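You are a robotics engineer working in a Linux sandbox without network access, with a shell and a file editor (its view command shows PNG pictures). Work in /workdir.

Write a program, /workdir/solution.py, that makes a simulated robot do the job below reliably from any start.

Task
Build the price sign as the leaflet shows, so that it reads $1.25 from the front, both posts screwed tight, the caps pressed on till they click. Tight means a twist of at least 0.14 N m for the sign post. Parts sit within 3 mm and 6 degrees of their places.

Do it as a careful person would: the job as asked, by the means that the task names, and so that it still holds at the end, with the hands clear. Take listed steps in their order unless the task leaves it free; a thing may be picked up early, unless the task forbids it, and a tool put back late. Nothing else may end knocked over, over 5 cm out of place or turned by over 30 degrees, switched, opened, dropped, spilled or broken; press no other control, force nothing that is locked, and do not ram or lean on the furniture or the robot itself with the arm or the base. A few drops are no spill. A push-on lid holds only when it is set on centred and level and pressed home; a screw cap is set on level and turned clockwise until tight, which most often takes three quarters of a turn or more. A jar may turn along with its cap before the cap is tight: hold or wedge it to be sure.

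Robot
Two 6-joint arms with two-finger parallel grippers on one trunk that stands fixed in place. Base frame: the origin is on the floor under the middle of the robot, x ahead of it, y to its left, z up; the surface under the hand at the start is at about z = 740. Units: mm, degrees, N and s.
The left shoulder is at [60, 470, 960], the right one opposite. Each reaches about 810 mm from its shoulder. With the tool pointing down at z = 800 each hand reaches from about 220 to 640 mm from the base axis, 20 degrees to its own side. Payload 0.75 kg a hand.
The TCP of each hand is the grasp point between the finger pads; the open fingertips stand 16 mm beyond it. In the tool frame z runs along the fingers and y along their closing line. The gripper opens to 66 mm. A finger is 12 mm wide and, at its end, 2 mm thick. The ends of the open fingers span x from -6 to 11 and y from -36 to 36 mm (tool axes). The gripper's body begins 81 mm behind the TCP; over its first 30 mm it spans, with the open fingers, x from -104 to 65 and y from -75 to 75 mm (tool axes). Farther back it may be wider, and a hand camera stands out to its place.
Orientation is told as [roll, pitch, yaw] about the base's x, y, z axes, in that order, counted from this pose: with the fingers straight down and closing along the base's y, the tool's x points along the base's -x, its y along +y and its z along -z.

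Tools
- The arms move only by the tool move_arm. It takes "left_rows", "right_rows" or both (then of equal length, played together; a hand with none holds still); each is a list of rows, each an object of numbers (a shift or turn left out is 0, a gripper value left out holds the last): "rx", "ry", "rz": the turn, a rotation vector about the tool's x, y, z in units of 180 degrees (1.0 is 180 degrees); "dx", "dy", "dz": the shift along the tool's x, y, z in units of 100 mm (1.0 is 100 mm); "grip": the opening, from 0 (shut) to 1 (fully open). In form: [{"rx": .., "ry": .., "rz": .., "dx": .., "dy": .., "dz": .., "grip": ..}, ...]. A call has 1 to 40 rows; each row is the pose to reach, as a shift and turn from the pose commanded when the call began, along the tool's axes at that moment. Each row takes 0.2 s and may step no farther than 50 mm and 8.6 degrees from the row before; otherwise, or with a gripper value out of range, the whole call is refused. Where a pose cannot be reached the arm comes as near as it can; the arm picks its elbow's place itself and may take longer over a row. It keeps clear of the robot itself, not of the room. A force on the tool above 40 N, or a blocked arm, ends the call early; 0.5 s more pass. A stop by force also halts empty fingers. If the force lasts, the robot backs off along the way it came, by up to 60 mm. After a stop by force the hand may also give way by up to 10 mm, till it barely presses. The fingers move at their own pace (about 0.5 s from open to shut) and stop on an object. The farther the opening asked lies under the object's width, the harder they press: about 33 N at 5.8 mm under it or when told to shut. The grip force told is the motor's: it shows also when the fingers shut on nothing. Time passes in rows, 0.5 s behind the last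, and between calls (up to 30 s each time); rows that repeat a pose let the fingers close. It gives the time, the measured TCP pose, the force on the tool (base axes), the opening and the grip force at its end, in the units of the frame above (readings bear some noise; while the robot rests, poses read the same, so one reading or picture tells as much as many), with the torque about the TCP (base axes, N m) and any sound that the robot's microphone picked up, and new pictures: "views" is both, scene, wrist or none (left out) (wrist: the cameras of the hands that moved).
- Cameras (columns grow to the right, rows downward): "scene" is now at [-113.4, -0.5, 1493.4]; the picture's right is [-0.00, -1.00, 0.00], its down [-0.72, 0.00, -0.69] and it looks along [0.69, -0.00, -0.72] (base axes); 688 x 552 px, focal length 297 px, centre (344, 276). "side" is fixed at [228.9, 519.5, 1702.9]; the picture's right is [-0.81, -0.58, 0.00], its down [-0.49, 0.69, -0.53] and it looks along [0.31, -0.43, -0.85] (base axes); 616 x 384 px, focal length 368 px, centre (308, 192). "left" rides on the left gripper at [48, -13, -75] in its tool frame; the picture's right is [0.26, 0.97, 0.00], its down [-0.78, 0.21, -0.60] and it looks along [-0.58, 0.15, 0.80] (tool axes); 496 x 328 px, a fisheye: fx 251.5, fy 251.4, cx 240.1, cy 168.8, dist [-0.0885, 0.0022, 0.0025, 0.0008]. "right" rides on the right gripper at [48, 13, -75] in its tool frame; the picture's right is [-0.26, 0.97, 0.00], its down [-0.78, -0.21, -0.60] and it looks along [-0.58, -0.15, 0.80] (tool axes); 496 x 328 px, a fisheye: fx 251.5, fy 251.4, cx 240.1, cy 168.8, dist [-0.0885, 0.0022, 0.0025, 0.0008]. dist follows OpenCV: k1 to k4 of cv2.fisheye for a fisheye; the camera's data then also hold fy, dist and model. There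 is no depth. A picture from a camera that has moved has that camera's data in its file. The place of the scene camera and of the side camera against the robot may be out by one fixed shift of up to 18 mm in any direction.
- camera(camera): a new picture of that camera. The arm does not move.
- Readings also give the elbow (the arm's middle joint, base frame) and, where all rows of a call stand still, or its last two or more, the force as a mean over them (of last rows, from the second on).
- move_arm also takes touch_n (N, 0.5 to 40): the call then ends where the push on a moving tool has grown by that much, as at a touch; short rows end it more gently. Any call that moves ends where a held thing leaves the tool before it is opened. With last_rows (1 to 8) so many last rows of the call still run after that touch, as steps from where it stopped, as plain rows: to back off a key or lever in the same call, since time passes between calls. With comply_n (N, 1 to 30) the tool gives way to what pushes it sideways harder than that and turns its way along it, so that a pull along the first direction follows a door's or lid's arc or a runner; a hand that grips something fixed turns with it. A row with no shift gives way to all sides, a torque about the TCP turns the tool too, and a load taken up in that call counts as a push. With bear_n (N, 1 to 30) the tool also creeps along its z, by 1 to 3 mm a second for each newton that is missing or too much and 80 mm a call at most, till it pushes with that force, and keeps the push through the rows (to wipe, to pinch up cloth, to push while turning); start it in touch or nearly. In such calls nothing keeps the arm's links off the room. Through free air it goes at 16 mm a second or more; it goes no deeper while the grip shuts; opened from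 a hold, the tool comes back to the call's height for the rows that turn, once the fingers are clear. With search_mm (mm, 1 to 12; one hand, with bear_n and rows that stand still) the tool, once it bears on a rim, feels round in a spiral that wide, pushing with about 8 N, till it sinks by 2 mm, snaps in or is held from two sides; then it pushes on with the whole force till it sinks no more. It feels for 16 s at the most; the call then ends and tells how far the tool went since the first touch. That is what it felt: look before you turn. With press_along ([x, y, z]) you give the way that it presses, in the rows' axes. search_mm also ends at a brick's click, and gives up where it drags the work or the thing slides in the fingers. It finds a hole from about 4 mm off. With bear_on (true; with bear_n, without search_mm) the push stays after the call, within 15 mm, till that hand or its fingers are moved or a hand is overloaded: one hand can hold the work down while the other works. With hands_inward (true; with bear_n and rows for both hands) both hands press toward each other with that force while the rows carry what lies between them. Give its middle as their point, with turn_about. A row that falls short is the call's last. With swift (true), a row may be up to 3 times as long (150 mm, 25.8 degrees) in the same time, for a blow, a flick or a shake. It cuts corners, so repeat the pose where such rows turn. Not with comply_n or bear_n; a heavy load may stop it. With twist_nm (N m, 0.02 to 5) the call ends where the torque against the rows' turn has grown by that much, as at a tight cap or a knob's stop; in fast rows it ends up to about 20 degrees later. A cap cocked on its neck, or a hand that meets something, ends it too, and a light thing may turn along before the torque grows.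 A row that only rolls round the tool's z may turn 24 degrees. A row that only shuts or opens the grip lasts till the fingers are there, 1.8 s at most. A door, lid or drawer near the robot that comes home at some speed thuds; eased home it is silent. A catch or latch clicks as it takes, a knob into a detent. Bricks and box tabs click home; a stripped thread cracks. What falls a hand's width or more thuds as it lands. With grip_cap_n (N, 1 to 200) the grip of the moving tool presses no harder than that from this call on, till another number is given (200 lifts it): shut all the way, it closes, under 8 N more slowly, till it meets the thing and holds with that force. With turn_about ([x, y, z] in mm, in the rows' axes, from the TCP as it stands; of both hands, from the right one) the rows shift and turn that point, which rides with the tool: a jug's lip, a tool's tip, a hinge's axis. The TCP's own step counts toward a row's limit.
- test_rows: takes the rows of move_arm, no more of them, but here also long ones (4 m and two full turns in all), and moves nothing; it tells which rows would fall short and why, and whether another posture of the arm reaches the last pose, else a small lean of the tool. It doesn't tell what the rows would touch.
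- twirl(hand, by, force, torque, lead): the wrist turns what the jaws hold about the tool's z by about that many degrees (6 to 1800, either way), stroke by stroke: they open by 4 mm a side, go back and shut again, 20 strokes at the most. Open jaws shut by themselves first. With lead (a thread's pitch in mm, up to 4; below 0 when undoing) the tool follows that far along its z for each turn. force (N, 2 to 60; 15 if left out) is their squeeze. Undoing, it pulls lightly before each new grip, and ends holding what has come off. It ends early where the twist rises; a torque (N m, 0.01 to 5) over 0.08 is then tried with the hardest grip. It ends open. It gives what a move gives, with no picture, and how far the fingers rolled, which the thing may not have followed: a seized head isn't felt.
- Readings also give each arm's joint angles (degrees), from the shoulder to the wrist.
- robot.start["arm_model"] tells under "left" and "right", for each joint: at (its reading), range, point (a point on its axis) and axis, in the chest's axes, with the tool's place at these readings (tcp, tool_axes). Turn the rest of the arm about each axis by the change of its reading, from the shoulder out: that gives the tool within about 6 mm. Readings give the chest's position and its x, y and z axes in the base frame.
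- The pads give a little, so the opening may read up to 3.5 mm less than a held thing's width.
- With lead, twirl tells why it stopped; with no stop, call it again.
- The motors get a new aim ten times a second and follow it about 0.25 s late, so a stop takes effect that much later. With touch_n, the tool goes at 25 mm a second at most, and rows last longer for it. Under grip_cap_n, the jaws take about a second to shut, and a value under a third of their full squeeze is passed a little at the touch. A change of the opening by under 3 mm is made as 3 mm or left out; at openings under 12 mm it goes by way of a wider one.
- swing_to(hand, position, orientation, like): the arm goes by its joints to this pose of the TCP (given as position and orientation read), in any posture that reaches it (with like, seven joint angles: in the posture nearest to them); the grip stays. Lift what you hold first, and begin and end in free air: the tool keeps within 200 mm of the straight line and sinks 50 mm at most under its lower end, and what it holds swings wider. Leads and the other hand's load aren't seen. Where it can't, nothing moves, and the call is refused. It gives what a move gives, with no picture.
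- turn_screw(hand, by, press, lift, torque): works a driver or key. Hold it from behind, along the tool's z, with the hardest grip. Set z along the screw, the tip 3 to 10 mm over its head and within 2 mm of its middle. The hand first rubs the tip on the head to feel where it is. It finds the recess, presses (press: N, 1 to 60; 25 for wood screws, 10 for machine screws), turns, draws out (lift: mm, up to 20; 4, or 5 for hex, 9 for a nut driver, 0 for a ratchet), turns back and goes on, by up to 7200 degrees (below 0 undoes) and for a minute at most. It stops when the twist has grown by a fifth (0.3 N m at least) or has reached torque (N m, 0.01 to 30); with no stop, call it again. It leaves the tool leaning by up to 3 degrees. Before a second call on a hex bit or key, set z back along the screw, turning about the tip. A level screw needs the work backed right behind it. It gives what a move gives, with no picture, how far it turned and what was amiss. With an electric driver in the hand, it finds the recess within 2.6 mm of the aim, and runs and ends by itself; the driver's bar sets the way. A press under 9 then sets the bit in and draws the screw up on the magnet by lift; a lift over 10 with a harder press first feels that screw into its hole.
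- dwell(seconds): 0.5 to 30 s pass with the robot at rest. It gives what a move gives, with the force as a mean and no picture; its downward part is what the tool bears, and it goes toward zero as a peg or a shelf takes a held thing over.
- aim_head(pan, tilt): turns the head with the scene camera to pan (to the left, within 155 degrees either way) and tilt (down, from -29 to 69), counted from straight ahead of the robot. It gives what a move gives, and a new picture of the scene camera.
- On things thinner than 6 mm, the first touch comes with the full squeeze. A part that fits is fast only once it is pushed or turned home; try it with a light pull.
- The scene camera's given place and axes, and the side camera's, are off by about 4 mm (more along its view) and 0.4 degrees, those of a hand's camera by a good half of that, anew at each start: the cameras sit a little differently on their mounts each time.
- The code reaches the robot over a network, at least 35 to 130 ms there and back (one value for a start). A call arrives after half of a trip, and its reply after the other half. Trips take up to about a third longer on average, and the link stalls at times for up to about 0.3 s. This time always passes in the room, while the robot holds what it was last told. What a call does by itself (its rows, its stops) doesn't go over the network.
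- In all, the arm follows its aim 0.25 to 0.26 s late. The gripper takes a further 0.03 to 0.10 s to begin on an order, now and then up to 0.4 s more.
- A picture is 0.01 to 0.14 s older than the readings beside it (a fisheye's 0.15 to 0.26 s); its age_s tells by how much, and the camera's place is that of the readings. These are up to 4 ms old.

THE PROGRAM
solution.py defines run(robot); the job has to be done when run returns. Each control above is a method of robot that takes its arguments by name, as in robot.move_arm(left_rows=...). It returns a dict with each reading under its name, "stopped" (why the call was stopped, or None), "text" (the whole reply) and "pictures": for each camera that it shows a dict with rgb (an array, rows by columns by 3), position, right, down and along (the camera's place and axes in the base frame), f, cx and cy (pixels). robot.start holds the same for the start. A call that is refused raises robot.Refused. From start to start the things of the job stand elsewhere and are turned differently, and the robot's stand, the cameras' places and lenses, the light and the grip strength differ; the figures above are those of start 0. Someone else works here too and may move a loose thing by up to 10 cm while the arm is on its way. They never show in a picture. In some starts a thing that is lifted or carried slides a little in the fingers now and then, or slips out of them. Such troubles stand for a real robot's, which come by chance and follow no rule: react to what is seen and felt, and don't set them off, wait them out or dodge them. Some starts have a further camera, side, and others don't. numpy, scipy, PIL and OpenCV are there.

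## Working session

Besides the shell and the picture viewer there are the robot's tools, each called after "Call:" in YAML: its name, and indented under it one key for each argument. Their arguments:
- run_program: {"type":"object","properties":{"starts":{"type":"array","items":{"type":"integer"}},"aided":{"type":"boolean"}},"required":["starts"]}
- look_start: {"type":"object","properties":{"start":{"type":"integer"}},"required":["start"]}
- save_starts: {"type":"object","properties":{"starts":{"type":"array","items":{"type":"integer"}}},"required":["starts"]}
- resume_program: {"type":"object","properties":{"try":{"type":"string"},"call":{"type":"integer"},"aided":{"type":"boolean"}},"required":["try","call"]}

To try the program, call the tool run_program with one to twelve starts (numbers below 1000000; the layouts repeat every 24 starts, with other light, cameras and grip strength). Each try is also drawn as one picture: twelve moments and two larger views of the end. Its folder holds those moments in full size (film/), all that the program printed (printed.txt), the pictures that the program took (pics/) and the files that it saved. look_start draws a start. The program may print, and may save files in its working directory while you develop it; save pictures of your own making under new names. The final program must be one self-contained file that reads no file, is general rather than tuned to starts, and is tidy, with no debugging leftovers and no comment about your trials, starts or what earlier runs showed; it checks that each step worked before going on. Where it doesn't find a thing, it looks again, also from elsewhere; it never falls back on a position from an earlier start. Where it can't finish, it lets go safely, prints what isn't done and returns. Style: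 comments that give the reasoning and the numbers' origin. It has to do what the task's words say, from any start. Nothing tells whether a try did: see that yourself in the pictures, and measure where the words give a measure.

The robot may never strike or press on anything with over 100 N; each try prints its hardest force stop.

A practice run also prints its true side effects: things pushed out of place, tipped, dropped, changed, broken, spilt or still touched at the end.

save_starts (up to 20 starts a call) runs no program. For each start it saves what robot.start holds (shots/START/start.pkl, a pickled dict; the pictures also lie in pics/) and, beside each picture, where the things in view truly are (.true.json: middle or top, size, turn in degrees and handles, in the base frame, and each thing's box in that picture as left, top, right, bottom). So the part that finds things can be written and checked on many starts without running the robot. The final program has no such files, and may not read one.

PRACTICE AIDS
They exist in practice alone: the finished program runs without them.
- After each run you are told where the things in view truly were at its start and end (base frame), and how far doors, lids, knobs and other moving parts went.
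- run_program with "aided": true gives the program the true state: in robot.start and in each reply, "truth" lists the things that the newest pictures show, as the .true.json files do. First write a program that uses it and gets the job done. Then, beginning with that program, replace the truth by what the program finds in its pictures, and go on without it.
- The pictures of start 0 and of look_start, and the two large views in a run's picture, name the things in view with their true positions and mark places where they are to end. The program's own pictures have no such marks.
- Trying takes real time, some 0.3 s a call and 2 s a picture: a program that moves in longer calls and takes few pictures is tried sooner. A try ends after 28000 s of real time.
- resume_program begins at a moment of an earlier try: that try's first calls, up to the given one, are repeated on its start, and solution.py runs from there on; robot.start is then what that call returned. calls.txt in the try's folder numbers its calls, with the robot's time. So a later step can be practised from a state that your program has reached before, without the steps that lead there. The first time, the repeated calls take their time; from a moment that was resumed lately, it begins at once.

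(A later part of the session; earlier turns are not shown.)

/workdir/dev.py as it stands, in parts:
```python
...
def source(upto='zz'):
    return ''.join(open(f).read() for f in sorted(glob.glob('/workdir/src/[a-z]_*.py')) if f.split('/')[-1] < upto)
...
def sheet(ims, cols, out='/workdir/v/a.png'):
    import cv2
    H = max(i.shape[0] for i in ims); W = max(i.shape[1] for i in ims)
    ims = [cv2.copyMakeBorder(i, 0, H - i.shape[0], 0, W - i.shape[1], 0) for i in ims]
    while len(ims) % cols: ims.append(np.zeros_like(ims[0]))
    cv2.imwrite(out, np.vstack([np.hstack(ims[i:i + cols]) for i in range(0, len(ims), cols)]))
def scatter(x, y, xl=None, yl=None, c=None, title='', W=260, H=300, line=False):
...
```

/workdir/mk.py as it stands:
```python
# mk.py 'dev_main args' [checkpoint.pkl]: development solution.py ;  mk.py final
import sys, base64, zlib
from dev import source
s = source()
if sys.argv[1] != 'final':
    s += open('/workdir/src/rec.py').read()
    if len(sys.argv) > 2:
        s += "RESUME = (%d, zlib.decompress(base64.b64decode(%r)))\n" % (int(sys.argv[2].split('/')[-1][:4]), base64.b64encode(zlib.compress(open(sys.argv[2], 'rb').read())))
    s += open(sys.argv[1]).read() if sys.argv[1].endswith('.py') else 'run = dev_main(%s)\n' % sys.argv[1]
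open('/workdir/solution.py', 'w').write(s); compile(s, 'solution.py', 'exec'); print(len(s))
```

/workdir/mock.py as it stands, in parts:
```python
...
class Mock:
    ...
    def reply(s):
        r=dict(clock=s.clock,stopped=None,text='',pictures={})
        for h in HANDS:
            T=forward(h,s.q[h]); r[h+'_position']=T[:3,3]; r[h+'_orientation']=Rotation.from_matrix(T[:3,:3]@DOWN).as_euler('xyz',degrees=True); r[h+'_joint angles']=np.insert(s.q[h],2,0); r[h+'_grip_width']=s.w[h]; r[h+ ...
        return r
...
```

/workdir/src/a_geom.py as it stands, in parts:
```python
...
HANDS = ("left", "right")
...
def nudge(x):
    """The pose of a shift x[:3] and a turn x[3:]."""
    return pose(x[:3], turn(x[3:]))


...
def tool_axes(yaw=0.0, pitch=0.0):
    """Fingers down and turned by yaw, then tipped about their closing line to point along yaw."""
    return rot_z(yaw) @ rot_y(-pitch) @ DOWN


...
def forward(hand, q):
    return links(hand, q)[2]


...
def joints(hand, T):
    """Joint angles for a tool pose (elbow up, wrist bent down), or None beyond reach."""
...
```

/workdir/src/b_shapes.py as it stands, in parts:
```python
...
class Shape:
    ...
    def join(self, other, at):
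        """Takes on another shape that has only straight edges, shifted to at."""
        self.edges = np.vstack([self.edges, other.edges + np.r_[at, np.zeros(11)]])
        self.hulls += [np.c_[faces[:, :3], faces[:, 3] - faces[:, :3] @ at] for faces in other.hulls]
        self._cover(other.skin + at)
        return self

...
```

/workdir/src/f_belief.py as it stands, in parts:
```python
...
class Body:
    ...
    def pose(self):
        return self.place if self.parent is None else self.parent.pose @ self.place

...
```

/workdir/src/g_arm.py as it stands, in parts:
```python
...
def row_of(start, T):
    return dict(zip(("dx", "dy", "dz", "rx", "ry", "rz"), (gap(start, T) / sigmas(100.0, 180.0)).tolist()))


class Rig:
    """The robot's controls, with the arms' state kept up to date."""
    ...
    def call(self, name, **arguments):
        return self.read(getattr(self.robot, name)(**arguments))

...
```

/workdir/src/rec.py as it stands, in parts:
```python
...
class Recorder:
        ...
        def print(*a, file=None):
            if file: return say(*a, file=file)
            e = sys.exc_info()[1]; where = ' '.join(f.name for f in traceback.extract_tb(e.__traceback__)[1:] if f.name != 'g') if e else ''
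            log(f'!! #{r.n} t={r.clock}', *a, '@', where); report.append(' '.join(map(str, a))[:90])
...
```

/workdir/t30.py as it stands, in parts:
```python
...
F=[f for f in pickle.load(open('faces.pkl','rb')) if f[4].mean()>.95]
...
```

```bash
cd /workdir && cat > ex9.py <<'E'
def run(robot):
    r = Recorder(robot); R = Rig(r); L, Q = R.left, R.right; out = []
    test = int(np.argmin([abs(robot.start['right_position'][2] - z) for z in (1035.6, 1050.1, 1063.2, 985.4, 1032.9, 973.0, 996.6, 988.4)]))
    home = {L: joints('left', pose((430, 330, 1000), tool_axes(-30))), Q: np.array([45., 33, 62, 19.5, 38, -23])}
    def keep(tag): out.append((tag, r.clock, [(a.q.copy(), joints(a.hand, a.command), np.array(R.reply[a.hand + '_contact_force'])) for a in (L, Q)]))
    def send(tag, f, **o):
        rows = {}
        for a in (L, Q):
            Ts = f(a); rows[a.hand + '_rows'] = [row_of(a.command, T) for T in Ts]; a.command = Ts[-1]
        R.call('move_arm', **rows, **o); keep(tag)
    def jgo(tag, *dqs, **o): send(tag, lambda a: [forward(a.hand, joints(a.hand, a.command) + d) for d in dqs], **o)
    def cgo(tag, *ds, **o): send(tag, lambda a: [a.command @ nudge(np.array(d, float)) for d in ds], **o)
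    def swing(tag, dq):
        for a in (L, Q): R.swing(a, home[a] + dq)
        keep(tag)
    E = np.eye(6); swing('0', 0); rng = np.random.default_rng(test)
    if test == 0:
        for size, n in ((.001, 10), (.02, 30), (.06, 20), (.15, 14), (-.05, 36)):
            for i in range(n): jgo(f'q4 {size}', E[4] * size)
    if test == 1:
        for size in (.001, .03, .3, 1, 3):
            for i in range(20): cgo(f'dz there and back {size}', E[2] * size, E[2] * 0)
    if test == 2:
        for size in (.003, .03, .1, .3, 1):
            for i in range(20): cgo(f'ry there and back {size}', E[4] * size, E[4] * 0)
    if test == 3:
        for size in (.01, .1, 1, 3):
            for i in range(20): cgo(f'dy {size}', E[1] * size * (-1) ** i)
        for i in range(20): jgo('q1', *[E[1] * (-1) ** i * .25 * (k + 1) for k in range(4)])
    if test == 4:
        for i in range(14): swing('up', np.array([0, -2, 0, 0, 0, 0.])); swing('down', 0)
    if test in (5, 6, 7):
        up = np.array([-1, -2.5, -2, -1.5, -1.5, -1.5])
        for prof, tag in {5: (([1], 'one'), ([.25, .5, .75, 1], 'four')), 6: ((np.arange(1, 13) / 12, 'twelve'), ([.4, .7, .85, .92, .96, .98, 1], 'ease')),
                          7: (([.25, .5, .75, 1, 1, 1], 'hold'), ([.25, .5, .75, 1], 'touch'))}[test]:
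            for i in range(18):
                jgo('up', up); jgo(tag, *[-up * p for p in prof], **({'touch_n': 35} if tag == 'touch' else {}))
    pickle.dump(out, open('out.pkl', 'wb')); print(test, r.clock)
E
python - <<'E'
from dev import *; exec(source('h'))
print(forward('right',np.array([45., 33, 62, 19.5, 38, -23]))[:3,3])
E
python mk.py ex9.py
```

```text
[ 496.93   25.   1023.76]
148882
```

Call:
run_program:
  starts: [0,1,2,3,4,5,6,7]
  aided: true

```text
start 0: the program ran to its end; ended at 89 s after 112 calls; force stops 0; side effects: none; picture: runs/019_start0/film.png
truly, at the start (base frame, mm): sign base middle [586.0, 107.0, 755.0], turned -66.0 degrees; tile rail middle [343.0, 66.0, 750.0], turned 88.0 degrees; five tile middle [588.0, -112.0, 780.0], turned -90.0 degrees; dollar tile middle [588.0, -216.0, 780.0], turned -90.0 degrees; point tile middle [588.0, -268.0, 780.0], turned -90.0 degrees; two tile middle [653.0, -138.0, 812.0], turned -90.0 degrees; one tile middle [653.0, -242.0, 812.0], turned -90.0 degrees; grooved rail middle [499.0, -236.0, 751.0], turned -95.0 degrees; red header card middle [660.0, 370.0, 786.0], turned -90.0 degrees; white foot card middle [616.0, 370.0, 767.0], turned -90.0 degrees; sign post middle [408.0, 303.0, 813.0], turned 87.0 degrees; sign post middle [424.0, 236.0, 813.0], turned 82.0 degrees; post cap middle [432.0, 460.0, 751.0], turned 56.0 degrees; post cap middle [532.0, 443.0, 751.0], turned -45.0 degrees; divider middle [513.0, -585.0, 773.0], turned 0.0 degrees; divider middle [513.0, -545.0, 773.0], turned 0.0 degrees
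truly, at the end (base frame, mm): sign base middle [586.0, 107.0, 755.0], turned -66.0 degrees; tile rail middle [343.0, 66.0, 750.0], turned 88.0 degrees; five tile middle [588.0, -112.0, 780.0], turned -90.0 degrees; dollar tile middle [588.0, -216.0, 780.0], turned -90.0 degrees; point tile middle [588.0, -268.0, 780.0], turned -90.0 degrees; two tile middle [653.0, -138.0, 812.0], turned -90.0 degrees; one tile middle [653.0, -242.0, 812.0], turned -90.0 degrees; grooved rail middle [499.0, -236.0, 751.0], turned -95.0 degrees; red header card middle [660.0, 370.0, 786.0], turned -90.0 degrees; white foot card middle [616.0, 370.0, 767.0], turned -90.0 degrees; sign post middle [408.0, 303.0, 813.0], turned 87.0 degrees; sign post middle [424.0, 236.0, 813.0], turned 82.0 degrees; post cap middle [432.0, 460.0, 751.0], turned 56.0 degrees; post cap middle [532.0, 443.0, 751.0], turned -45.0 degrees; three tile middle [588.0, -164.0, 780.0], turned -90.0 degrees; seven tile middle [653.0, -190.0, 812.0], turned -90.0 degrees
0 89.2

start 1: the program ran to its end; ended at 99 s after 102 calls; force stops 0; side effects: none; picture: runs/019_start1/film.png
truly, at the start (base frame, mm): sign base middle [616.0, 59.0, 755.0], turned -105.0 degrees; tile rail middle [317.0, -144.0, 750.0], turned 94.0 degrees; five tile middle [588.0, -162.0, 780.0], turned -90.0 degrees; dollar tile middle [588.0, -266.0, 780.0], turned -90.0 degrees; point tile middle [588.0, -318.0, 780.0], turned -90.0 degrees; two tile middle [653.0, -188.0, 812.0], turned -90.0 degrees; one tile middle [653.0, -292.0, 812.0], turned -90.0 degrees; grooved rail middle [432.0, -286.0, 751.0], turned -101.0 degrees; red header card middle [660.0, 320.0, 786.0], turned -90.0 degrees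; white foot card middle [616.0, 320.0, 767.0], turned -90.0 degrees; sign post middle [493.0, 161.0, 813.0], turned 108.0 degrees; sign post middle [374.0, 307.0, 813.0], turned 69.0 degrees; post cap middle [406.0, 364.0, 751.0], turned 60.0 degrees; post cap middle [468.0, 394.0, 751.0], turned 18.0 degrees; divider middle [513.0, -635.0, 773.0], turned 0.0 degrees; divider middle [513.0, -595.0, 773.0], turned 0.0 degrees
truly, at the end (base frame, mm): sign base middle [616.0, 59.0, 755.0], turned -105.0 degrees; tile rail middle [317.0, -144.0, 750.0], turned 94.0 degrees; five tile middle [588.0, -162.0, 780.0], turned -90.0 degrees; dollar tile middle [588.0, -266.0, 780.0], turned -90.0 degrees; point tile middle [588.0, -318.0, 780.0], turned -90.0 degrees; two tile middle [653.0, -188.0, 812.0], turned -90.0 degrees; one tile middle [653.0, -292.0, 812.0], turned -90.0 degrees; grooved rail middle [432.0, -286.0, 751.0], turned -101.0 degrees; red header card middle [660.0, 320.0, 786.0], turned -90.0 degrees; white foot card middle [616.0, 320.0, 767.0], turned -90.0 degrees; sign post middle [493.0, 161.0, 813.0], turned 108.0 degrees; sign post middle [374.0, 307.0, 813.0], turned 69.0 degrees; post cap middle [406.0, 364.0, 751.0], turned 60.0 degrees; post cap middle [468.0, 394.0, 751.0], turned 18.0 degrees; three tile middle [588.0, -214.0, 780.0], turned -90.0 degrees; seven tile middle [653.0, -240.0, 812.0], turned -90.0 degrees
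1 98.8

start 2: the program ran to its end; ended at 107 s after 102 calls; force stops 0; side effects: none; picture: runs/019_start2/film.png
truly, at the start (base frame, mm): sign base middle [494.0, 33.0, 755.0], turned 108.0 degrees; tile rail middle [512.0, -294.0, 750.0], turned 79.0 degrees; five tile middle [588.0, -162.0, 780.0], turned -90.0 degrees; dollar tile middle [588.0, -266.0, 780.0], turned -90.0 degrees; point tile middle [588.0, -318.0, 780.0], turned -90.0 degrees; two tile middle [653.0, -188.0, 812.0], turned -90.0 degrees; one tile middle [653.0, -292.0, 812.0], turned -90.0 degrees; grooved rail middle [320.0, -207.0, 751.0], turned -64.0 degrees; red header card middle [660.0, 320.0, 786.0], turned -90.0 degrees; white foot card middle [616.0, 320.0, 767.0], turned -90.0 degrees; sign post middle [379.0, 220.0, 813.0], turned 115.0 degrees; sign post middle [520.0, 215.0, 813.0], turned 78.0 degrees; post cap middle [509.0, 312.0, 751.0], turned -102.0 degrees; post cap middle [499.0, 412.0, 751.0], turned 70.0 degrees; divider middle [513.0, -635.0, 773.0], turned 0.0 degrees; divider middle [513.0, -595.0, 773.0], turned 0.0 degrees
truly, at the end (base frame, mm): sign base middle [494.0, 33.0, 755.0], turned 108.0 degrees; tile rail middle [512.0, -294.0, 750.0], turned 79.0 degrees; five tile middle [588.0, -162.0, 780.0], turned -90.0 degrees; dollar tile middle [588.0, -266.0, 780.0], turned -90.0 degrees; point tile middle [588.0, -318.0, 780.0], turned -90.0 degrees; two tile middle [653.0, -188.0, 812.0], turned -90.0 degrees; one tile middle [653.0, -292.0, 812.0], turned -90.0 degrees; grooved rail middle [320.0, -207.0, 751.0], turned -64.0 degrees; red header card middle [660.0, 320.0, 786.0], turned -90.0 degrees; white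 foot card middle [616.0, 320.0, 767.0], turned -90.0 degrees; sign post middle [379.0, 220.0, 813.0], turned 115.0 degrees; sign post middle [520.0, 215.0, 813.0], turned 78.0 degrees; post cap middle [509.0, 312.0, 751.0], turned -102.0 degrees; post cap middle [499.0, 412.0, 751.0], turned 70.0 degrees; three tile middle [588.0, -214.0, 780.0], turned -90.0 degrees; seven tile middle [653.0, -240.0, 812.0], turned -90.0 degrees
2 106.6

start 3: the program ran to its end; ended at 100 s after 102 calls; force stops 0; side effects: none; picture: runs/019_start3/film.png
truly, at the start (base frame, mm): sign base middle [571.0, 64.0, 755.0], turned 73.0 degrees; tile rail middle [338.0, -89.0, 750.0], turned 103.0 degrees; five tile middle [588.0, -162.0, 780.0], turned -90.0 degrees; dollar tile middle [588.0, -266.0, 780.0], turned -90.0 degrees; point tile middle [588.0, -318.0, 780.0], turned -90.0 degrees; two tile middle [653.0, -188.0, 812.0], turned -90.0 degrees; one tile middle [653.0, -292.0, 812.0], turned -90.0 degrees; grooved rail middle [435.0, -165.0, 751.0], turned -88.0 degrees; red header card middle [660.0, 320.0, 786.0], turned -90.0 degrees; white foot card middle [616.0, 320.0, 767.0], turned -90.0 degrees; sign post middle [580.0, 288.0, 813.0], turned 58.0 degrees; sign post middle [577.0, 350.0, 813.0], turned 68.0 degrees; post cap middle [466.0, 349.0, 751.0], turned -140.0 degrees; post cap middle [542.0, 495.0, 751.0], turned 93.0 degrees; divider middle [513.0, -635.0, 773.0], turned 0.0 degrees; slotted shelf base middle [565.0, -810.0, 748.0], turned -90.0 degrees
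truly, at the end (base frame, mm): sign base middle [571.0, 64.0, 755.0], turned 73.0 degrees; tile rail middle [338.0, -89.0, 750.0], turned 103.0 degrees; five tile middle [588.0, -162.0, 780.0], turned -90.0 degrees; dollar tile middle [588.0, -266.0, 780.0], turned -90.0 degrees; point tile middle [588.0, -318.0, 780.0], turned -90.0 degrees; two tile middle [653.0, -188.0, 812.0], turned -90.0 degrees; one tile middle [653.0, -292.0, 812.0], turned -90.0 degrees; grooved rail middle [435.0, -165.0, 751.0], turned -88.0 degrees; red header card middle [660.0, 320.0, 786.0], turned -90.0 degrees; white foot card middle [616.0, 320.0, 767.0], turned -90.0 degrees; sign post middle [580.0, 288.0, 813.0], turned 58.0 degrees; sign post middle [577.0, 350.0, 813.0], turned 68.0 degrees; post cap middle [466.0, 349.0, 751.0], turned -140.0 degrees; post cap middle [542.0, 495.0, 751.0], turned 93.0 degrees; three tile middle [588.0, -214.0, 780.0], turned -90.0 degrees; seven tile middle [653.0, -240.0, 812.0], turned -90.0 degrees
3 99.8

start 4: the program ran to its end; ended at 53 s after 58 calls; force stops 0; side effects: none; picture: runs/019_start4/film.png
truly, at the start (base frame, mm): sign base middle [579.0, 113.0, 755.0], turned -13.0 degrees; tile rail middle [381.0, 118.0, 750.0], turned 97.0 degrees; five tile middle [588.0, -162.0, 780.0], turned -90.0 degrees; dollar tile middle [588.0, -266.0, 780.0], turned -90.0 degrees; point tile middle [588.0, -318.0, 780.0], turned -90.0 degrees; two tile middle [653.0, -188.0, 812.0], turned -90.0 degrees; one tile middle [653.0, -292.0, 812.0], turned -90.0 degrees; grooved rail middle [367.0, -316.0, 751.0], turned -122.0 degrees; red header card middle [660.0, 320.0, 786.0], turned -90.0 degrees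; white foot card middle [616.0, 320.0, 767.0], turned -90.0 degrees; sign post middle [521.0, 245.0, 813.0], turned 110.0 degrees; sign post middle [468.0, 251.0, 813.0], turned 111.0 degrees; post cap middle [526.0, 291.0, 751.0], turned 115.0 degrees; post cap middle [519.0, 351.0, 751.0], turned 98.0 degrees; divider middle [513.0, -635.0, 773.0], turned 0.0 degrees; divider middle [513.0, -595.0, 773.0], turned 0.0 degrees
truly, at the end (base frame, mm): sign base middle [579.0, 113.0, 755.0], turned -13.0 degrees; tile rail middle [381.0, 118.0, 750.0], turned 97.0 degrees; five tile middle [588.0, -162.0, 780.0], turned -90.0 degrees; dollar tile middle [588.0, -266.0, 780.0], turned -90.0 degrees; point tile middle [588.0, -318.0, 780.0], turned -90.0 degrees; two tile middle [653.0, -188.0, 812.0], turned -90.0 degrees; one tile middle [653.0, -292.0, 812.0], turned -90.0 degrees; grooved rail middle [367.0, -316.0, 751.0], turned -122.0 degrees; red header card middle [660.0, 320.0, 786.0], turned -90.0 degrees; white foot card middle [616.0, 320.0, 767.0], turned -90.0 degrees; sign post middle [521.0, 245.0, 813.0], turned 110.0 degrees; sign post middle [468.0, 251.0, 813.0], turned 111.0 degrees; post cap middle [526.0, 291.0, 751.0], turned 115.0 degrees; post cap middle [519.0, 351.0, 751.0], turned 98.0 degrees; three tile middle [588.0, -214.0, 780.0], turned -90.0 degrees; seven tile middle [653.0, -240.0, 812.0], turned -90.0 degrees
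4 52.8

start 5: the program crashed; ended at 4 s after 3 calls; force stops 0; side effects: none; picture: runs/019_start5/film.png
truly, at the start (base frame, mm): sign base middle [355.0, 120.0, 755.0], turned 75.0 degrees; tile rail middle [473.0, -227.0, 750.0], turned -96.0 degrees; five tile middle [588.0, -162.0, 780.0], turned -90.0 degrees; dollar tile middle [588.0, -266.0, 780.0], turned -90.0 degrees; point tile middle [588.0, -318.0, 780.0], turned -90.0 degrees; two tile middle [653.0, -188.0, 812.0], turned -90.0 degrees; one tile middle [653.0, -292.0, 812.0], turned -90.0 degrees; grooved rail middle [355.0, -162.0, 751.0], turned -58.0 degrees; red header card middle [660.0, 320.0, 786.0], turned -90.0 degrees; white foot card middle [616.0, 320.0, 767.0], turned -90.0 degrees; sign post middle [508.0, 223.0, 813.0], turned 93.0 degrees; sign post middle [382.0, 321.0, 813.0], turned 122.0 degrees; post cap middle [449.0, 377.0, 751.0], turned -173.0 degrees; post cap middle [558.0, 440.0, 751.0], turned 121.0 degrees; divider middle [513.0, -635.0, 773.0], turned 0.0 degrees; divider middle [513.0, -595.0, 773.0], turned 0.0 degrees
truly, at the end (base frame, mm): sign base middle [355.0, 120.0, 755.0], turned 75.0 degrees; tile rail middle [473.0, -227.0, 750.0], turned -96.0 degrees; five tile middle [588.0, -162.0, 780.0], turned -90.0 degrees; dollar tile middle [588.0, -266.0, 780.0], turned -90.0 degrees; point tile middle [588.0, -318.0, 780.0], turned -90.0 degrees; two tile middle [653.0, -188.0, 812.0], turned -90.0 degrees; one tile middle [653.0, -292.0, 812.0], turned -90.0 degrees; grooved rail middle [355.0, -162.0, 751.0], turned -58.0 degrees; red header card middle [660.0, 320.0, 786.0], turned -90.0 degrees; white foot card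 middle [616.0, 320.0, 767.0], turned -90.0 degrees; sign post middle [508.0, 223.0, 813.0], turned 93.0 degrees; sign post middle [382.0, 321.0, 813.0], turned 122.0 degrees; post cap middle [449.0, 377.0, 751.0], turned -173.0 degrees; post cap middle [558.0, 440.0, 751.0], turned 121.0 degrees; three tile middle [588.0, -214.0, 780.0], turned -90.0 degrees; seven tile middle [653.0, -240.0, 812.0], turned -90.0 degrees
Traceback (most recent call last):
  File "solution.py", line 2849, in run
    jgo('up', up); jgo(tag, *[-up * p for p in prof], **({'touch_n': 35} if tag == 'touch' else {}))
    ~~~^^^^^^^^^^
  File "solution.py", line 2823, in jgo
    def jgo(tag, *dqs, **o): send(tag, lambda a: [forward(a.hand, joints(a.hand, a.command) + d) for d in dqs], **o)
                             ~~~~^^^^^^^^^^^^^^^^^^^^^^^^^^^^^^^^^^^^^^^^^^^^^^^^^^^^^^^^^^^^^^^^^^^^^^^^^^^^^^^^^^^
  File "solution.py", line 2822, in send
    R.call('move_arm', **rows, **o); keep(tag)
    ~~~~~~^^^^^^^^^^^^^^^^^^^^^^^^^
  File "solution.py", line 968, in call
    return self.read(getattr(self.robot, name)(**arguments))
                     ~~~~~~~~~~~~~~~~~~~~~~~~~^^^^^^^^^^^^^
  File "solution.py", line 2688, in g
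    try: r = f(**kw)
             ~^^^^^^
Refused: row 1 steps farther than a row can; nothing moved

start 6: the program crashed; ended at 4 s after 3 calls; force stops 0; side effects: none; picture: runs/019_start6/film.png
truly, at the start (base frame, mm): sign base middle [402.0, 177.0, 755.0], turned -27.0 degrees; tile rail middle [375.0, -10.0, 750.0], turned -9.0 degrees; five tile middle [588.0, -62.0, 780.0], turned -90.0 degrees; dollar tile middle [588.0, -166.0, 780.0], turned -90.0 degrees; point tile middle [588.0, -218.0, 780.0], turned -90.0 degrees; two tile middle [653.0, -88.0, 812.0], turned -90.0 degrees; one tile middle [653.0, -192.0, 812.0], turned -90.0 degrees; grooved rail middle [636.0, 137.0, 751.0], turned -88.0 degrees; red header card middle [660.0, 420.0, 786.0], turned -90.0 degrees; white foot card middle [616.0, 420.0, 767.0], turned -90.0 degrees; sign post middle [558.0, 341.0, 813.0], turned 103.0 degrees; sign post middle [460.0, 410.0, 813.0], turned 124.0 degrees; post cap middle [360.0, 371.0, 751.0], turned 77.0 degrees; post cap middle [482.0, 539.0, 751.0], turned 49.0 degrees; divider middle [513.0, -535.0, 773.0], turned 0.0 degrees; divider middle [513.0, -495.0, 773.0], turned 0.0 degrees
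truly, at the end (base frame, mm): sign base middle [402.0, 177.0, 755.0], turned -27.0 degrees; tile rail middle [375.0, -10.0, 750.0], turned -9.0 degrees; five tile middle [588.0, -62.0, 780.0], turned -90.0 degrees; dollar tile middle [588.0, -166.0, 780.0], turned -90.0 degrees; point tile middle [588.0, -218.0, 780.0], turned -90.0 degrees; two tile middle [653.0, -88.0, 812.0], turned -90.0 degrees; one tile middle [653.0, -192.0, 812.0], turned -90.0 degrees; grooved rail middle [636.0, 137.0, 751.0], turned -88.0 degrees; red header card middle [660.0, 420.0, 786.0], turned -90.0 degrees; white foot card middle [616.0, 420.0, 767.0], turned -90.0 degrees; sign post middle [558.0, 341.0, 813.0], turned 103.0 degrees; sign post middle [460.0, 410.0, 813.0], turned 124.0 degrees; post cap middle [360.0, 371.0, 751.0], turned 77.0 degrees; post cap middle [482.0, 539.0, 751.0], turned 49.0 degrees; three tile middle [588.0, -114.0, 780.0], turned -90.0 degrees; seven tile middle [653.0, -140.0, 812.0], turned -90.0 degrees
Traceback (most recent call last):
  File "solution.py", line 2849, in run
    jgo('up', up); jgo(tag, *[-up * p for p in prof], **({'touch_n': 35} if tag == 'touch' else {}))
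    ~~~^^^^^^^^^^
  File "solution.py", line 2823, in jgo
    def jgo(tag, *dqs, **o): send(tag, lambda a: [forward(a.hand, joints(a.hand, a.command) + d) for d in dqs], **o)
                             ~~~~^^^^^^^^^^^^^^^^^^^^^^^^^^^^^^^^^^^^^^^^^^^^^^^^^^^^^^^^^^^^^^^^^^^^^^^^^^^^^^^^^^^
  File "solution.py", line 2822, in send
    R.call('move_arm', **rows, **o); keep(tag)
    ~~~~~~^^^^^^^^^^^^^^^^^^^^^^^^^
  File "solution.py", line 968, in call
    return self.read(getattr(self.robot, name)(**arguments))
                     ~~~~~~~~~~~~~~~~~~~~~~~~~^^^^^^^^^^^^^
  File "solution.py", line 2688, in g
    try: r = f(**kw)
             ~^^^^^^
Refused: row 1 steps farther than a row can; nothing moved

start 7: the program crashed; ended at 4 s after 3 calls; force stops 0; side effects: none; picture: runs/019_start7/film.png
truly, at the start (base frame, mm): sign base middle [482.0, 86.0, 755.0], turned 41.0 degrees; tile rail middle [495.0, -221.0, 750.0], turned -73.0 degrees; five tile middle [588.0, -162.0, 780.0], turned -90.0 degrees; dollar tile middle [588.0, -266.0, 780.0], turned -90.0 degrees; point tile middle [588.0, -318.0, 780.0], turned -90.0 degrees; two tile middle [653.0, -188.0, 812.0], turned -90.0 degrees; one tile middle [653.0, -292.0, 812.0], turned -90.0 degrees; grooved rail middle [352.0, -173.0, 751.0], turned 110.0 degrees; red header card middle [660.0, 320.0, 786.0], turned -90.0 degrees; white foot card middle [616.0, 320.0, 767.0], turned -90.0 degrees; sign post middle [555.0, 256.0, 813.0], turned 82.0 degrees; sign post middle [491.0, 286.0, 813.0], turned 61.0 degrees; post cap middle [552.0, 401.0, 751.0], turned -69.0 degrees; post cap middle [530.0, 462.0, 751.0], turned 153.0 degrees; divider middle [513.0, -635.0, 773.0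], turned 0.0 degrees; divider middle [513.0, -595.0, 773.0], turned 0.0 degrees
truly, at the end (base frame, mm): sign base middle [482.0, 86.0, 755.0], turned 41.0 degrees; tile rail middle [495.0, -221.0, 750.0], turned -73.0 degrees; five tile middle [588.0, -162.0, 780.0], turned -90.0 degrees; dollar tile middle [588.0, -266.0, 780.0], turned -90.0 degrees; point tile middle [588.0, -318.0, 780.0], turned -90.0 degrees; two tile middle [653.0, -188.0, 812.0], turned -90.0 degrees; one tile middle [653.0, -292.0, 812.0], turned -90.0 degrees; grooved rail middle [352.0, -173.0, 751.0], turned 110.0 degrees; red header card middle [660.0, 320.0, 786.0], turned -90.0 degrees; white foot card middle [616.0, 320.0, 767.0], turned -90.0 degrees; sign post middle [555.0, 256.0, 813.0], turned 82.0 degrees; sign post middle [491.0, 286.0, 813.0], turned 61.0 degrees; post cap middle [552.0, 401.0, 751.0], turned -69.0 degrees; post cap middle [530.0, 462.0, 751.0], turned 153.0 degrees; three tile middle [588.0, -214.0, 780.0], turned -90.0 degrees; seven tile middle [653.0, -240.0, 812.0], turned -90.0 degrees
Traceback (most recent call last):
  File "solution.py", line 2849, in run
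    jgo('up', up); jgo(tag, *[-up * p for p in prof], **({'touch_n': 35} if tag == 'touch' else {}))
    ~~~^^^^^^^^^^
  File "solution.py", line 2823, in jgo
    def jgo(tag, *dqs, **o): send(tag, lambda a: [forward(a.hand, joints(a.hand, a.command) + d) for d in dqs], **o)
                             ~~~~^^^^^^^^^^^^^^^^^^^^^^^^^^^^^^^^^^^^^^^^^^^^^^^^^^^^^^^^^^^^^^^^^^^^^^^^^^^^^^^^^^^
  File "solution.py", line 2822, in send
    R.call('move_arm', **rows, **o); keep(tag)
    ~~~~~~^^^^^^^^^^^^^^^^^^^^^^^^^
  File "solution.py", line 968, in call
    return self.read(getattr(self.robot, name)(**arguments))
                     ~~~~~~~~~~~~~~~~~~~~~~~~~^^^^^^^^^^^^^
  File "solution.py", line 2688, in g
    try: r = f(**kw)
             ~^^^^^^
Refused: row 1 steps farther than a row can; nothing moved
```

```bash
cd /workdir; cat > t64.py <<'E'
from dev import *; exec(source('h')); import collections
for d in sorted(glob.glob('runs/019_*')):
    O=pickle.load(open(d+'/out.pkl','rb')); print(d)
    by=collections.defaultdict(list)
    for a,b in zip(O,O[1:]): by[b[0]].append((a,b))
    for tag,v in by.items():
        for k,h in enumerate(HANDS):
            dq=np.array([b[2][k][0]-a[2][k][0] for a,b in v]); ld=np.array([b[2][k][1]-b[2][k][0] for a,b in v])
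            P=np.array([forward(h,b[2][k][0])[:3,3] for a,b in v])
            if tag.startswith('q4'): print(' ',tag,h[0],'dq4',' '.join('%d'%round(100*x) for x in dq[:,4]),'| sd',dq.std(0))
            elif tag!='up': print(' ',tag,h[0],'sd dq',dq[2:].std(0),'sd lead',ld[2:].std(0),'pos',P[2:].std(0), 'dt %.1f'%np.mean([b[1]-a[1] for a,b in v]))
E
python t64.py
```

```text
runs/019_start0
  q4 0.001 l dq4 2 -10 2 0 2 2 0 2 2 5 | sd [0.02 0.02 0.03 0.03 0.04 0.02]
  q4 0.001 r dq4 -16 -15 0 1 4 1 0 -6 4 0 | sd [0.01 0.02 0.04 0.07 0.07 0.08]
  q4 0.02 l dq4 0 1 -1 0 1 0 2 -1 -1 2 -3 0 -1 0 -1 0 -3 -1 0 -1 -1 29 0 2 0 1 -1 2 0 0 | sd [0.01 0.01 0.04 0.01 0.05 0.04]
  q4 0.02 r dq4 7 0 0 -7 -2 -2 1 -2 0 -2 0 0 -9 -9 -3 -3 -2 -2 3 -2 31 4 14 -4 -2 -14 -4 -2 -2 0 | sd [0.02 0.02 0.05 0.07 0.08 0.08]
  q4 0.06 l dq4 -1 -3 0 27 1 0 3 -1 12 2 2 -1 39 3 2 2 0 -1 -1 2 | sd [0.01 0.01 0.03 0.07 0.1  0.06]
  q4 0.06 r dq4 0 -7 45 0 -7 0 0 -4 46 1 -2 9 -6 0 0 69 3 1 2 -2 | sd [0.02 0.03 0.09 0.09 0.2  0.06]
  q4 0.15 l dq4 7 69 2 14 0 -1 45 2 29 4 48 3 0 11 | sd [0.02 0.03 0.05 0.13 0.21 0.07]
  q4 0.15 r dq4 -2 -23 14 39 15 3 50 49 2 -1 -3 39 3 6 | sd [0.02 0.03 0.14 0.12 0.21 0.17]
  q4 -0.05 l dq4 11 0 2 0 0 2 1 -10 3 -24 0 0 -9 0 1 3 2 -32 0 2 0 1 2 -18 -12 1 0 2 2 -43 -2 0 0 0 1 3 | sd [0.01 0.02 0.03 0.01 0.1  0.02]
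  q4 -0.05 r dq4 -2 -6 -4 2 0 1 2 10 3 -57 -1 7 0 6 40 -14 -8 0 -1 2 3 5 -59 -3 -3 6 0 1 -17 1 0 19 -76 -3 -2 -3 | sd [0.02 0.03 0.09 0.08 0.2  0.11]
runs/019_start1
  dz there and back 0.001 l sd dq [0.02 0.02 0.03 0.02 0.04 0.03] sd lead [0.04 0.04 0.05 0.04 0.05 0.04] pos [0.07 0.14 0.5 ] dt 1.0
  dz there and back 0.001 r sd dq [0.01 0.02 0.05 0.07 0.06 0.08] sd lead [0.02 0.02 0.09 0.1  0.07 0.1 ] pos [0.08 0.16 0.64] dt 1.0
  dz there and back 0.03 l sd dq [0.   0.02 0.03 0.   0.03 0.  ] sd lead [0.01 0.05 0.03 0.01 0.03 0.01] pos [0.09 0.09 0.21] dt 0.9
  dz there and back 0.03 r sd dq [0.01 0.01 0.02 0.02 0.01 0.02] sd lead [0.02 0.02 0.02 0.05 0.03 0.05] pos [0.17 0.08 0.27] dt 0.9
  dz there and back 0.3 l sd dq [0.02 0.02 0.02 0.02 0.03 0.03] sd lead [0.03 0.03 0.03 0.05 0.04 0.08] pos [0.05 0.05 0.12] dt 0.9
  dz there and back 0.3 r sd dq [0.01 0.03 0.06 0.05 0.06 0.05] sd lead [0.01 0.03 0.06 0.08 0.05 0.09] pos [0.1  0.1  0.29] dt 0.9
  dz there and back 1 l sd dq [0.   0.01 0.01 0.   0.01 0.  ] sd lead [0.   0.01 0.02 0.   0.02 0.  ] pos [0.03 0.02 0.11] dt 1.0
  dz there and back 1 r sd dq [0.02 0.01 0.04 0.08 0.06 0.09] sd lead [0.02 0.01 0.06 0.08 0.06 0.1 ] pos [0.03 0.08 0.27] dt 1.0
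  dz there and back 3 l sd dq [0.01 0.03 0.03 0.03 0.05 0.02] sd lead [0.02 0.04 0.05 0.04 0.06 0.03] pos [0.18 0.08 0.4 ] dt 0.9
  dz there and back 3 r sd dq [0.01 0.02 0.04 0.03 0.05 0.03] sd lead [0.01 0.02 0.04 0.03 0.04 0.03] pos [0.06 0.1  0.23] dt 0.9
runs/019_start2
  ry there and back 0.003 l sd dq [0.02 0.02 0.02 0.   0.03 0.02] sd lead [0.02 0.09 0.06 0.01 0.04 0.02] pos [0.27 0.16 0.38] dt 1.0
  ry there and back 0.003 r sd dq [0.01 0.03 0.06 0.06 0.05 0.07] sd lead [0.04 0.07 0.06 0.09 0.07 0.08] pos [0.36 0.13 0.59] dt 1.0
  ry there and back 0.03 l sd dq [0.01 0.02 0.03 0.   0.03 0.01] sd lead [0.02 0.04 0.04 0.   0.03 0.02] pos [0.1  0.18 0.15] dt 1.0
  ry there and back 0.03 r sd dq [0.01 0.02 0.04 0.07 0.04 0.07] sd lead [0.02 0.03 0.06 0.11 0.05 0.12] pos [0.04 0.1  0.47] dt 1.0
  ry there and back 0.1 l sd dq [0.01 0.02 0.03 0.   0.03 0.01] sd lead [0.01 0.04 0.05 0.01 0.05 0.01] pos [0.11 0.06 0.13] dt 1.0
  ry there and back 0.1 r sd dq [0.01 0.01 0.02 0.01 0.01 0.01] sd lead [0.01 0.01 0.03 0.03 0.02 0.03] pos [0.07 0.09 0.15] dt 1.0
  ry there and back 0.3 l sd dq [0.   0.02 0.02 0.   0.02 0.  ] sd lead [0.01 0.03 0.02 0.01 0.02 0.01] pos [0.08 0.08 0.2 ] dt 1.0
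  ry there and back 0.3 r sd dq [0.01 0.01 0.01 0.05 0.02 0.06] sd lead [0.02 0.01 0.04 0.05 0.05 0.07] pos [0.07 0.07 0.2 ] dt 1.0
  ry there and back 1 l sd dq [0.03 0.03 0.07 0.07 0.2  0.05] sd lead [0.02 0.02 0.06 0.06 0.15 0.07] pos [0.56 0.23 0.23] dt 1.0
  ry there and back 1 r sd dq [0.03 0.04 0.24 0.36 0.26 0.45] sd lead [0.02 0.04 0.16 0.25 0.18 0.29] pos [0.4  0.37 0.93] dt 1.0
runs/019_start3
  dy 0.01 l sd dq [0.01 0.02 0.03 0.01 0.04 0.01] sd lead [0.01 0.03 0.06 0.   0.04 0.01] pos [0.15 0.06 0.11] dt 0.8
  dy 0.01 r sd dq [0.   0.01 0.03 0.03 0.04 0.03] sd lead [0.02 0.06 0.07 0.03 0.03 0.04] pos [0.3  0.06 0.11] dt 0.8
  dy 0.1 l sd dq [0.   0.01 0.02 0.   0.01 0.02] sd lead [0.01 0.01 0.03 0.   0.02 0.05] pos [0.06 0.03 0.13] dt 0.8
  dy 0.1 r sd dq [0.01 0.01 0.04 0.04 0.03 0.05] sd lead [0.01 0.02 0.07 0.06 0.06 0.06] pos [0.08 0.07 0.33] dt 0.8
  dy 1 l sd dq [0.02 0.03 0.03 0.03 0.04 0.04] sd lead [0.07 0.05 0.05 0.05 0.07 0.09] pos [0.2  0.45 0.12] dt 0.8
  dy 1 r sd dq [0.01 0.02 0.05 0.04 0.06 0.04] sd lead [0.06 0.04 0.07 0.06 0.07 0.08] pos [0.05 0.07 0.16] dt 0.8
  dy 3 l sd dq [0.04 0.02 0.03 0.02 0.04 0.13] sd lead [0.2  0.05 0.08 0.04 0.04 0.16] pos [0.15 0.31 0.22] dt 0.8
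  dy 3 r sd dq [0.03 0.02 0.05 0.11 0.08 0.15] sd lead [0.17 0.09 0.15 0.2  0.1  0.22] pos [0.25 0.25 0.47] dt 0.8
  q1 l sd dq [0.03 0.06 0.07 0.11 0.18 0.05] sd lead [0.03 0.51 0.05 0.07 0.11 0.07] pos [0.32 0.22 0.64] dt 1.4
  q1 r sd dq [0.03 0.04 0.09 0.25 0.39 0.36] sd lead [0.05 0.5  0.08 0.18 0.22 0.26] pos [0.44 0.4  0.42] dt 1.4
runs/019_start4
  down l sd dq [0.02 0.14 0.07 0.06 0.09 0.05] sd lead [0.02 0.1  0.07 0.06 0.09 0.03] pos [0.2  0.21 0.58] dt 1.7
  down r sd dq [0.02 0.14 0.1  0.26 0.19 0.3 ] sd lead [0.03 0.1  0.09 0.2  0.15 0.22] pos [0.52 0.4  1.22] dt 1.7Traceback (most recent call last):
  File "/workdir/t64.py", line 3, in <module>
    O=pickle.load(open(d+'/out.pkl','rb')); print(d)
                  ~~~~^^^^^^^^^^^^^^^^^^^
FileNotFoundError: [Errno 2] No such file or directory: 'runs/019_start5/out.pkl'
```

```bash
cd /workdir; cat > t65.py <<'E'
from dev import *; exec(source('h'))
O=pickle.load(open('runs/019_start0/out.pkl','rb'))
ims=[]
for k,h in enumerate(HANDS):
    q=np.array([o[2][k][0] for o in O]); c=np.array([o[2][k][1] for o in O]); F=np.array([o[2][k][2] for o in O]); n=np.arange(len(q))
    for j in (2,3,4,5):
        ims.append(scatter(np.r_[n,n],np.r_[q[:,j]-q[0,j],c[:,j]-c[0,j]],c=np.r_[0*n,0*n+1],title=f'{h} q{j} read blue, cmd red',W=380,H=330))
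    ims.append(scatter(np.r_[n,n,n],F.T.ravel(),c=np.r_[0*n,0*n+1,0*n+2],title='F x blue y green z red',W=380,H=330))
sheet(ims,5)
E
python t65.py
```

```text
(no output)
```

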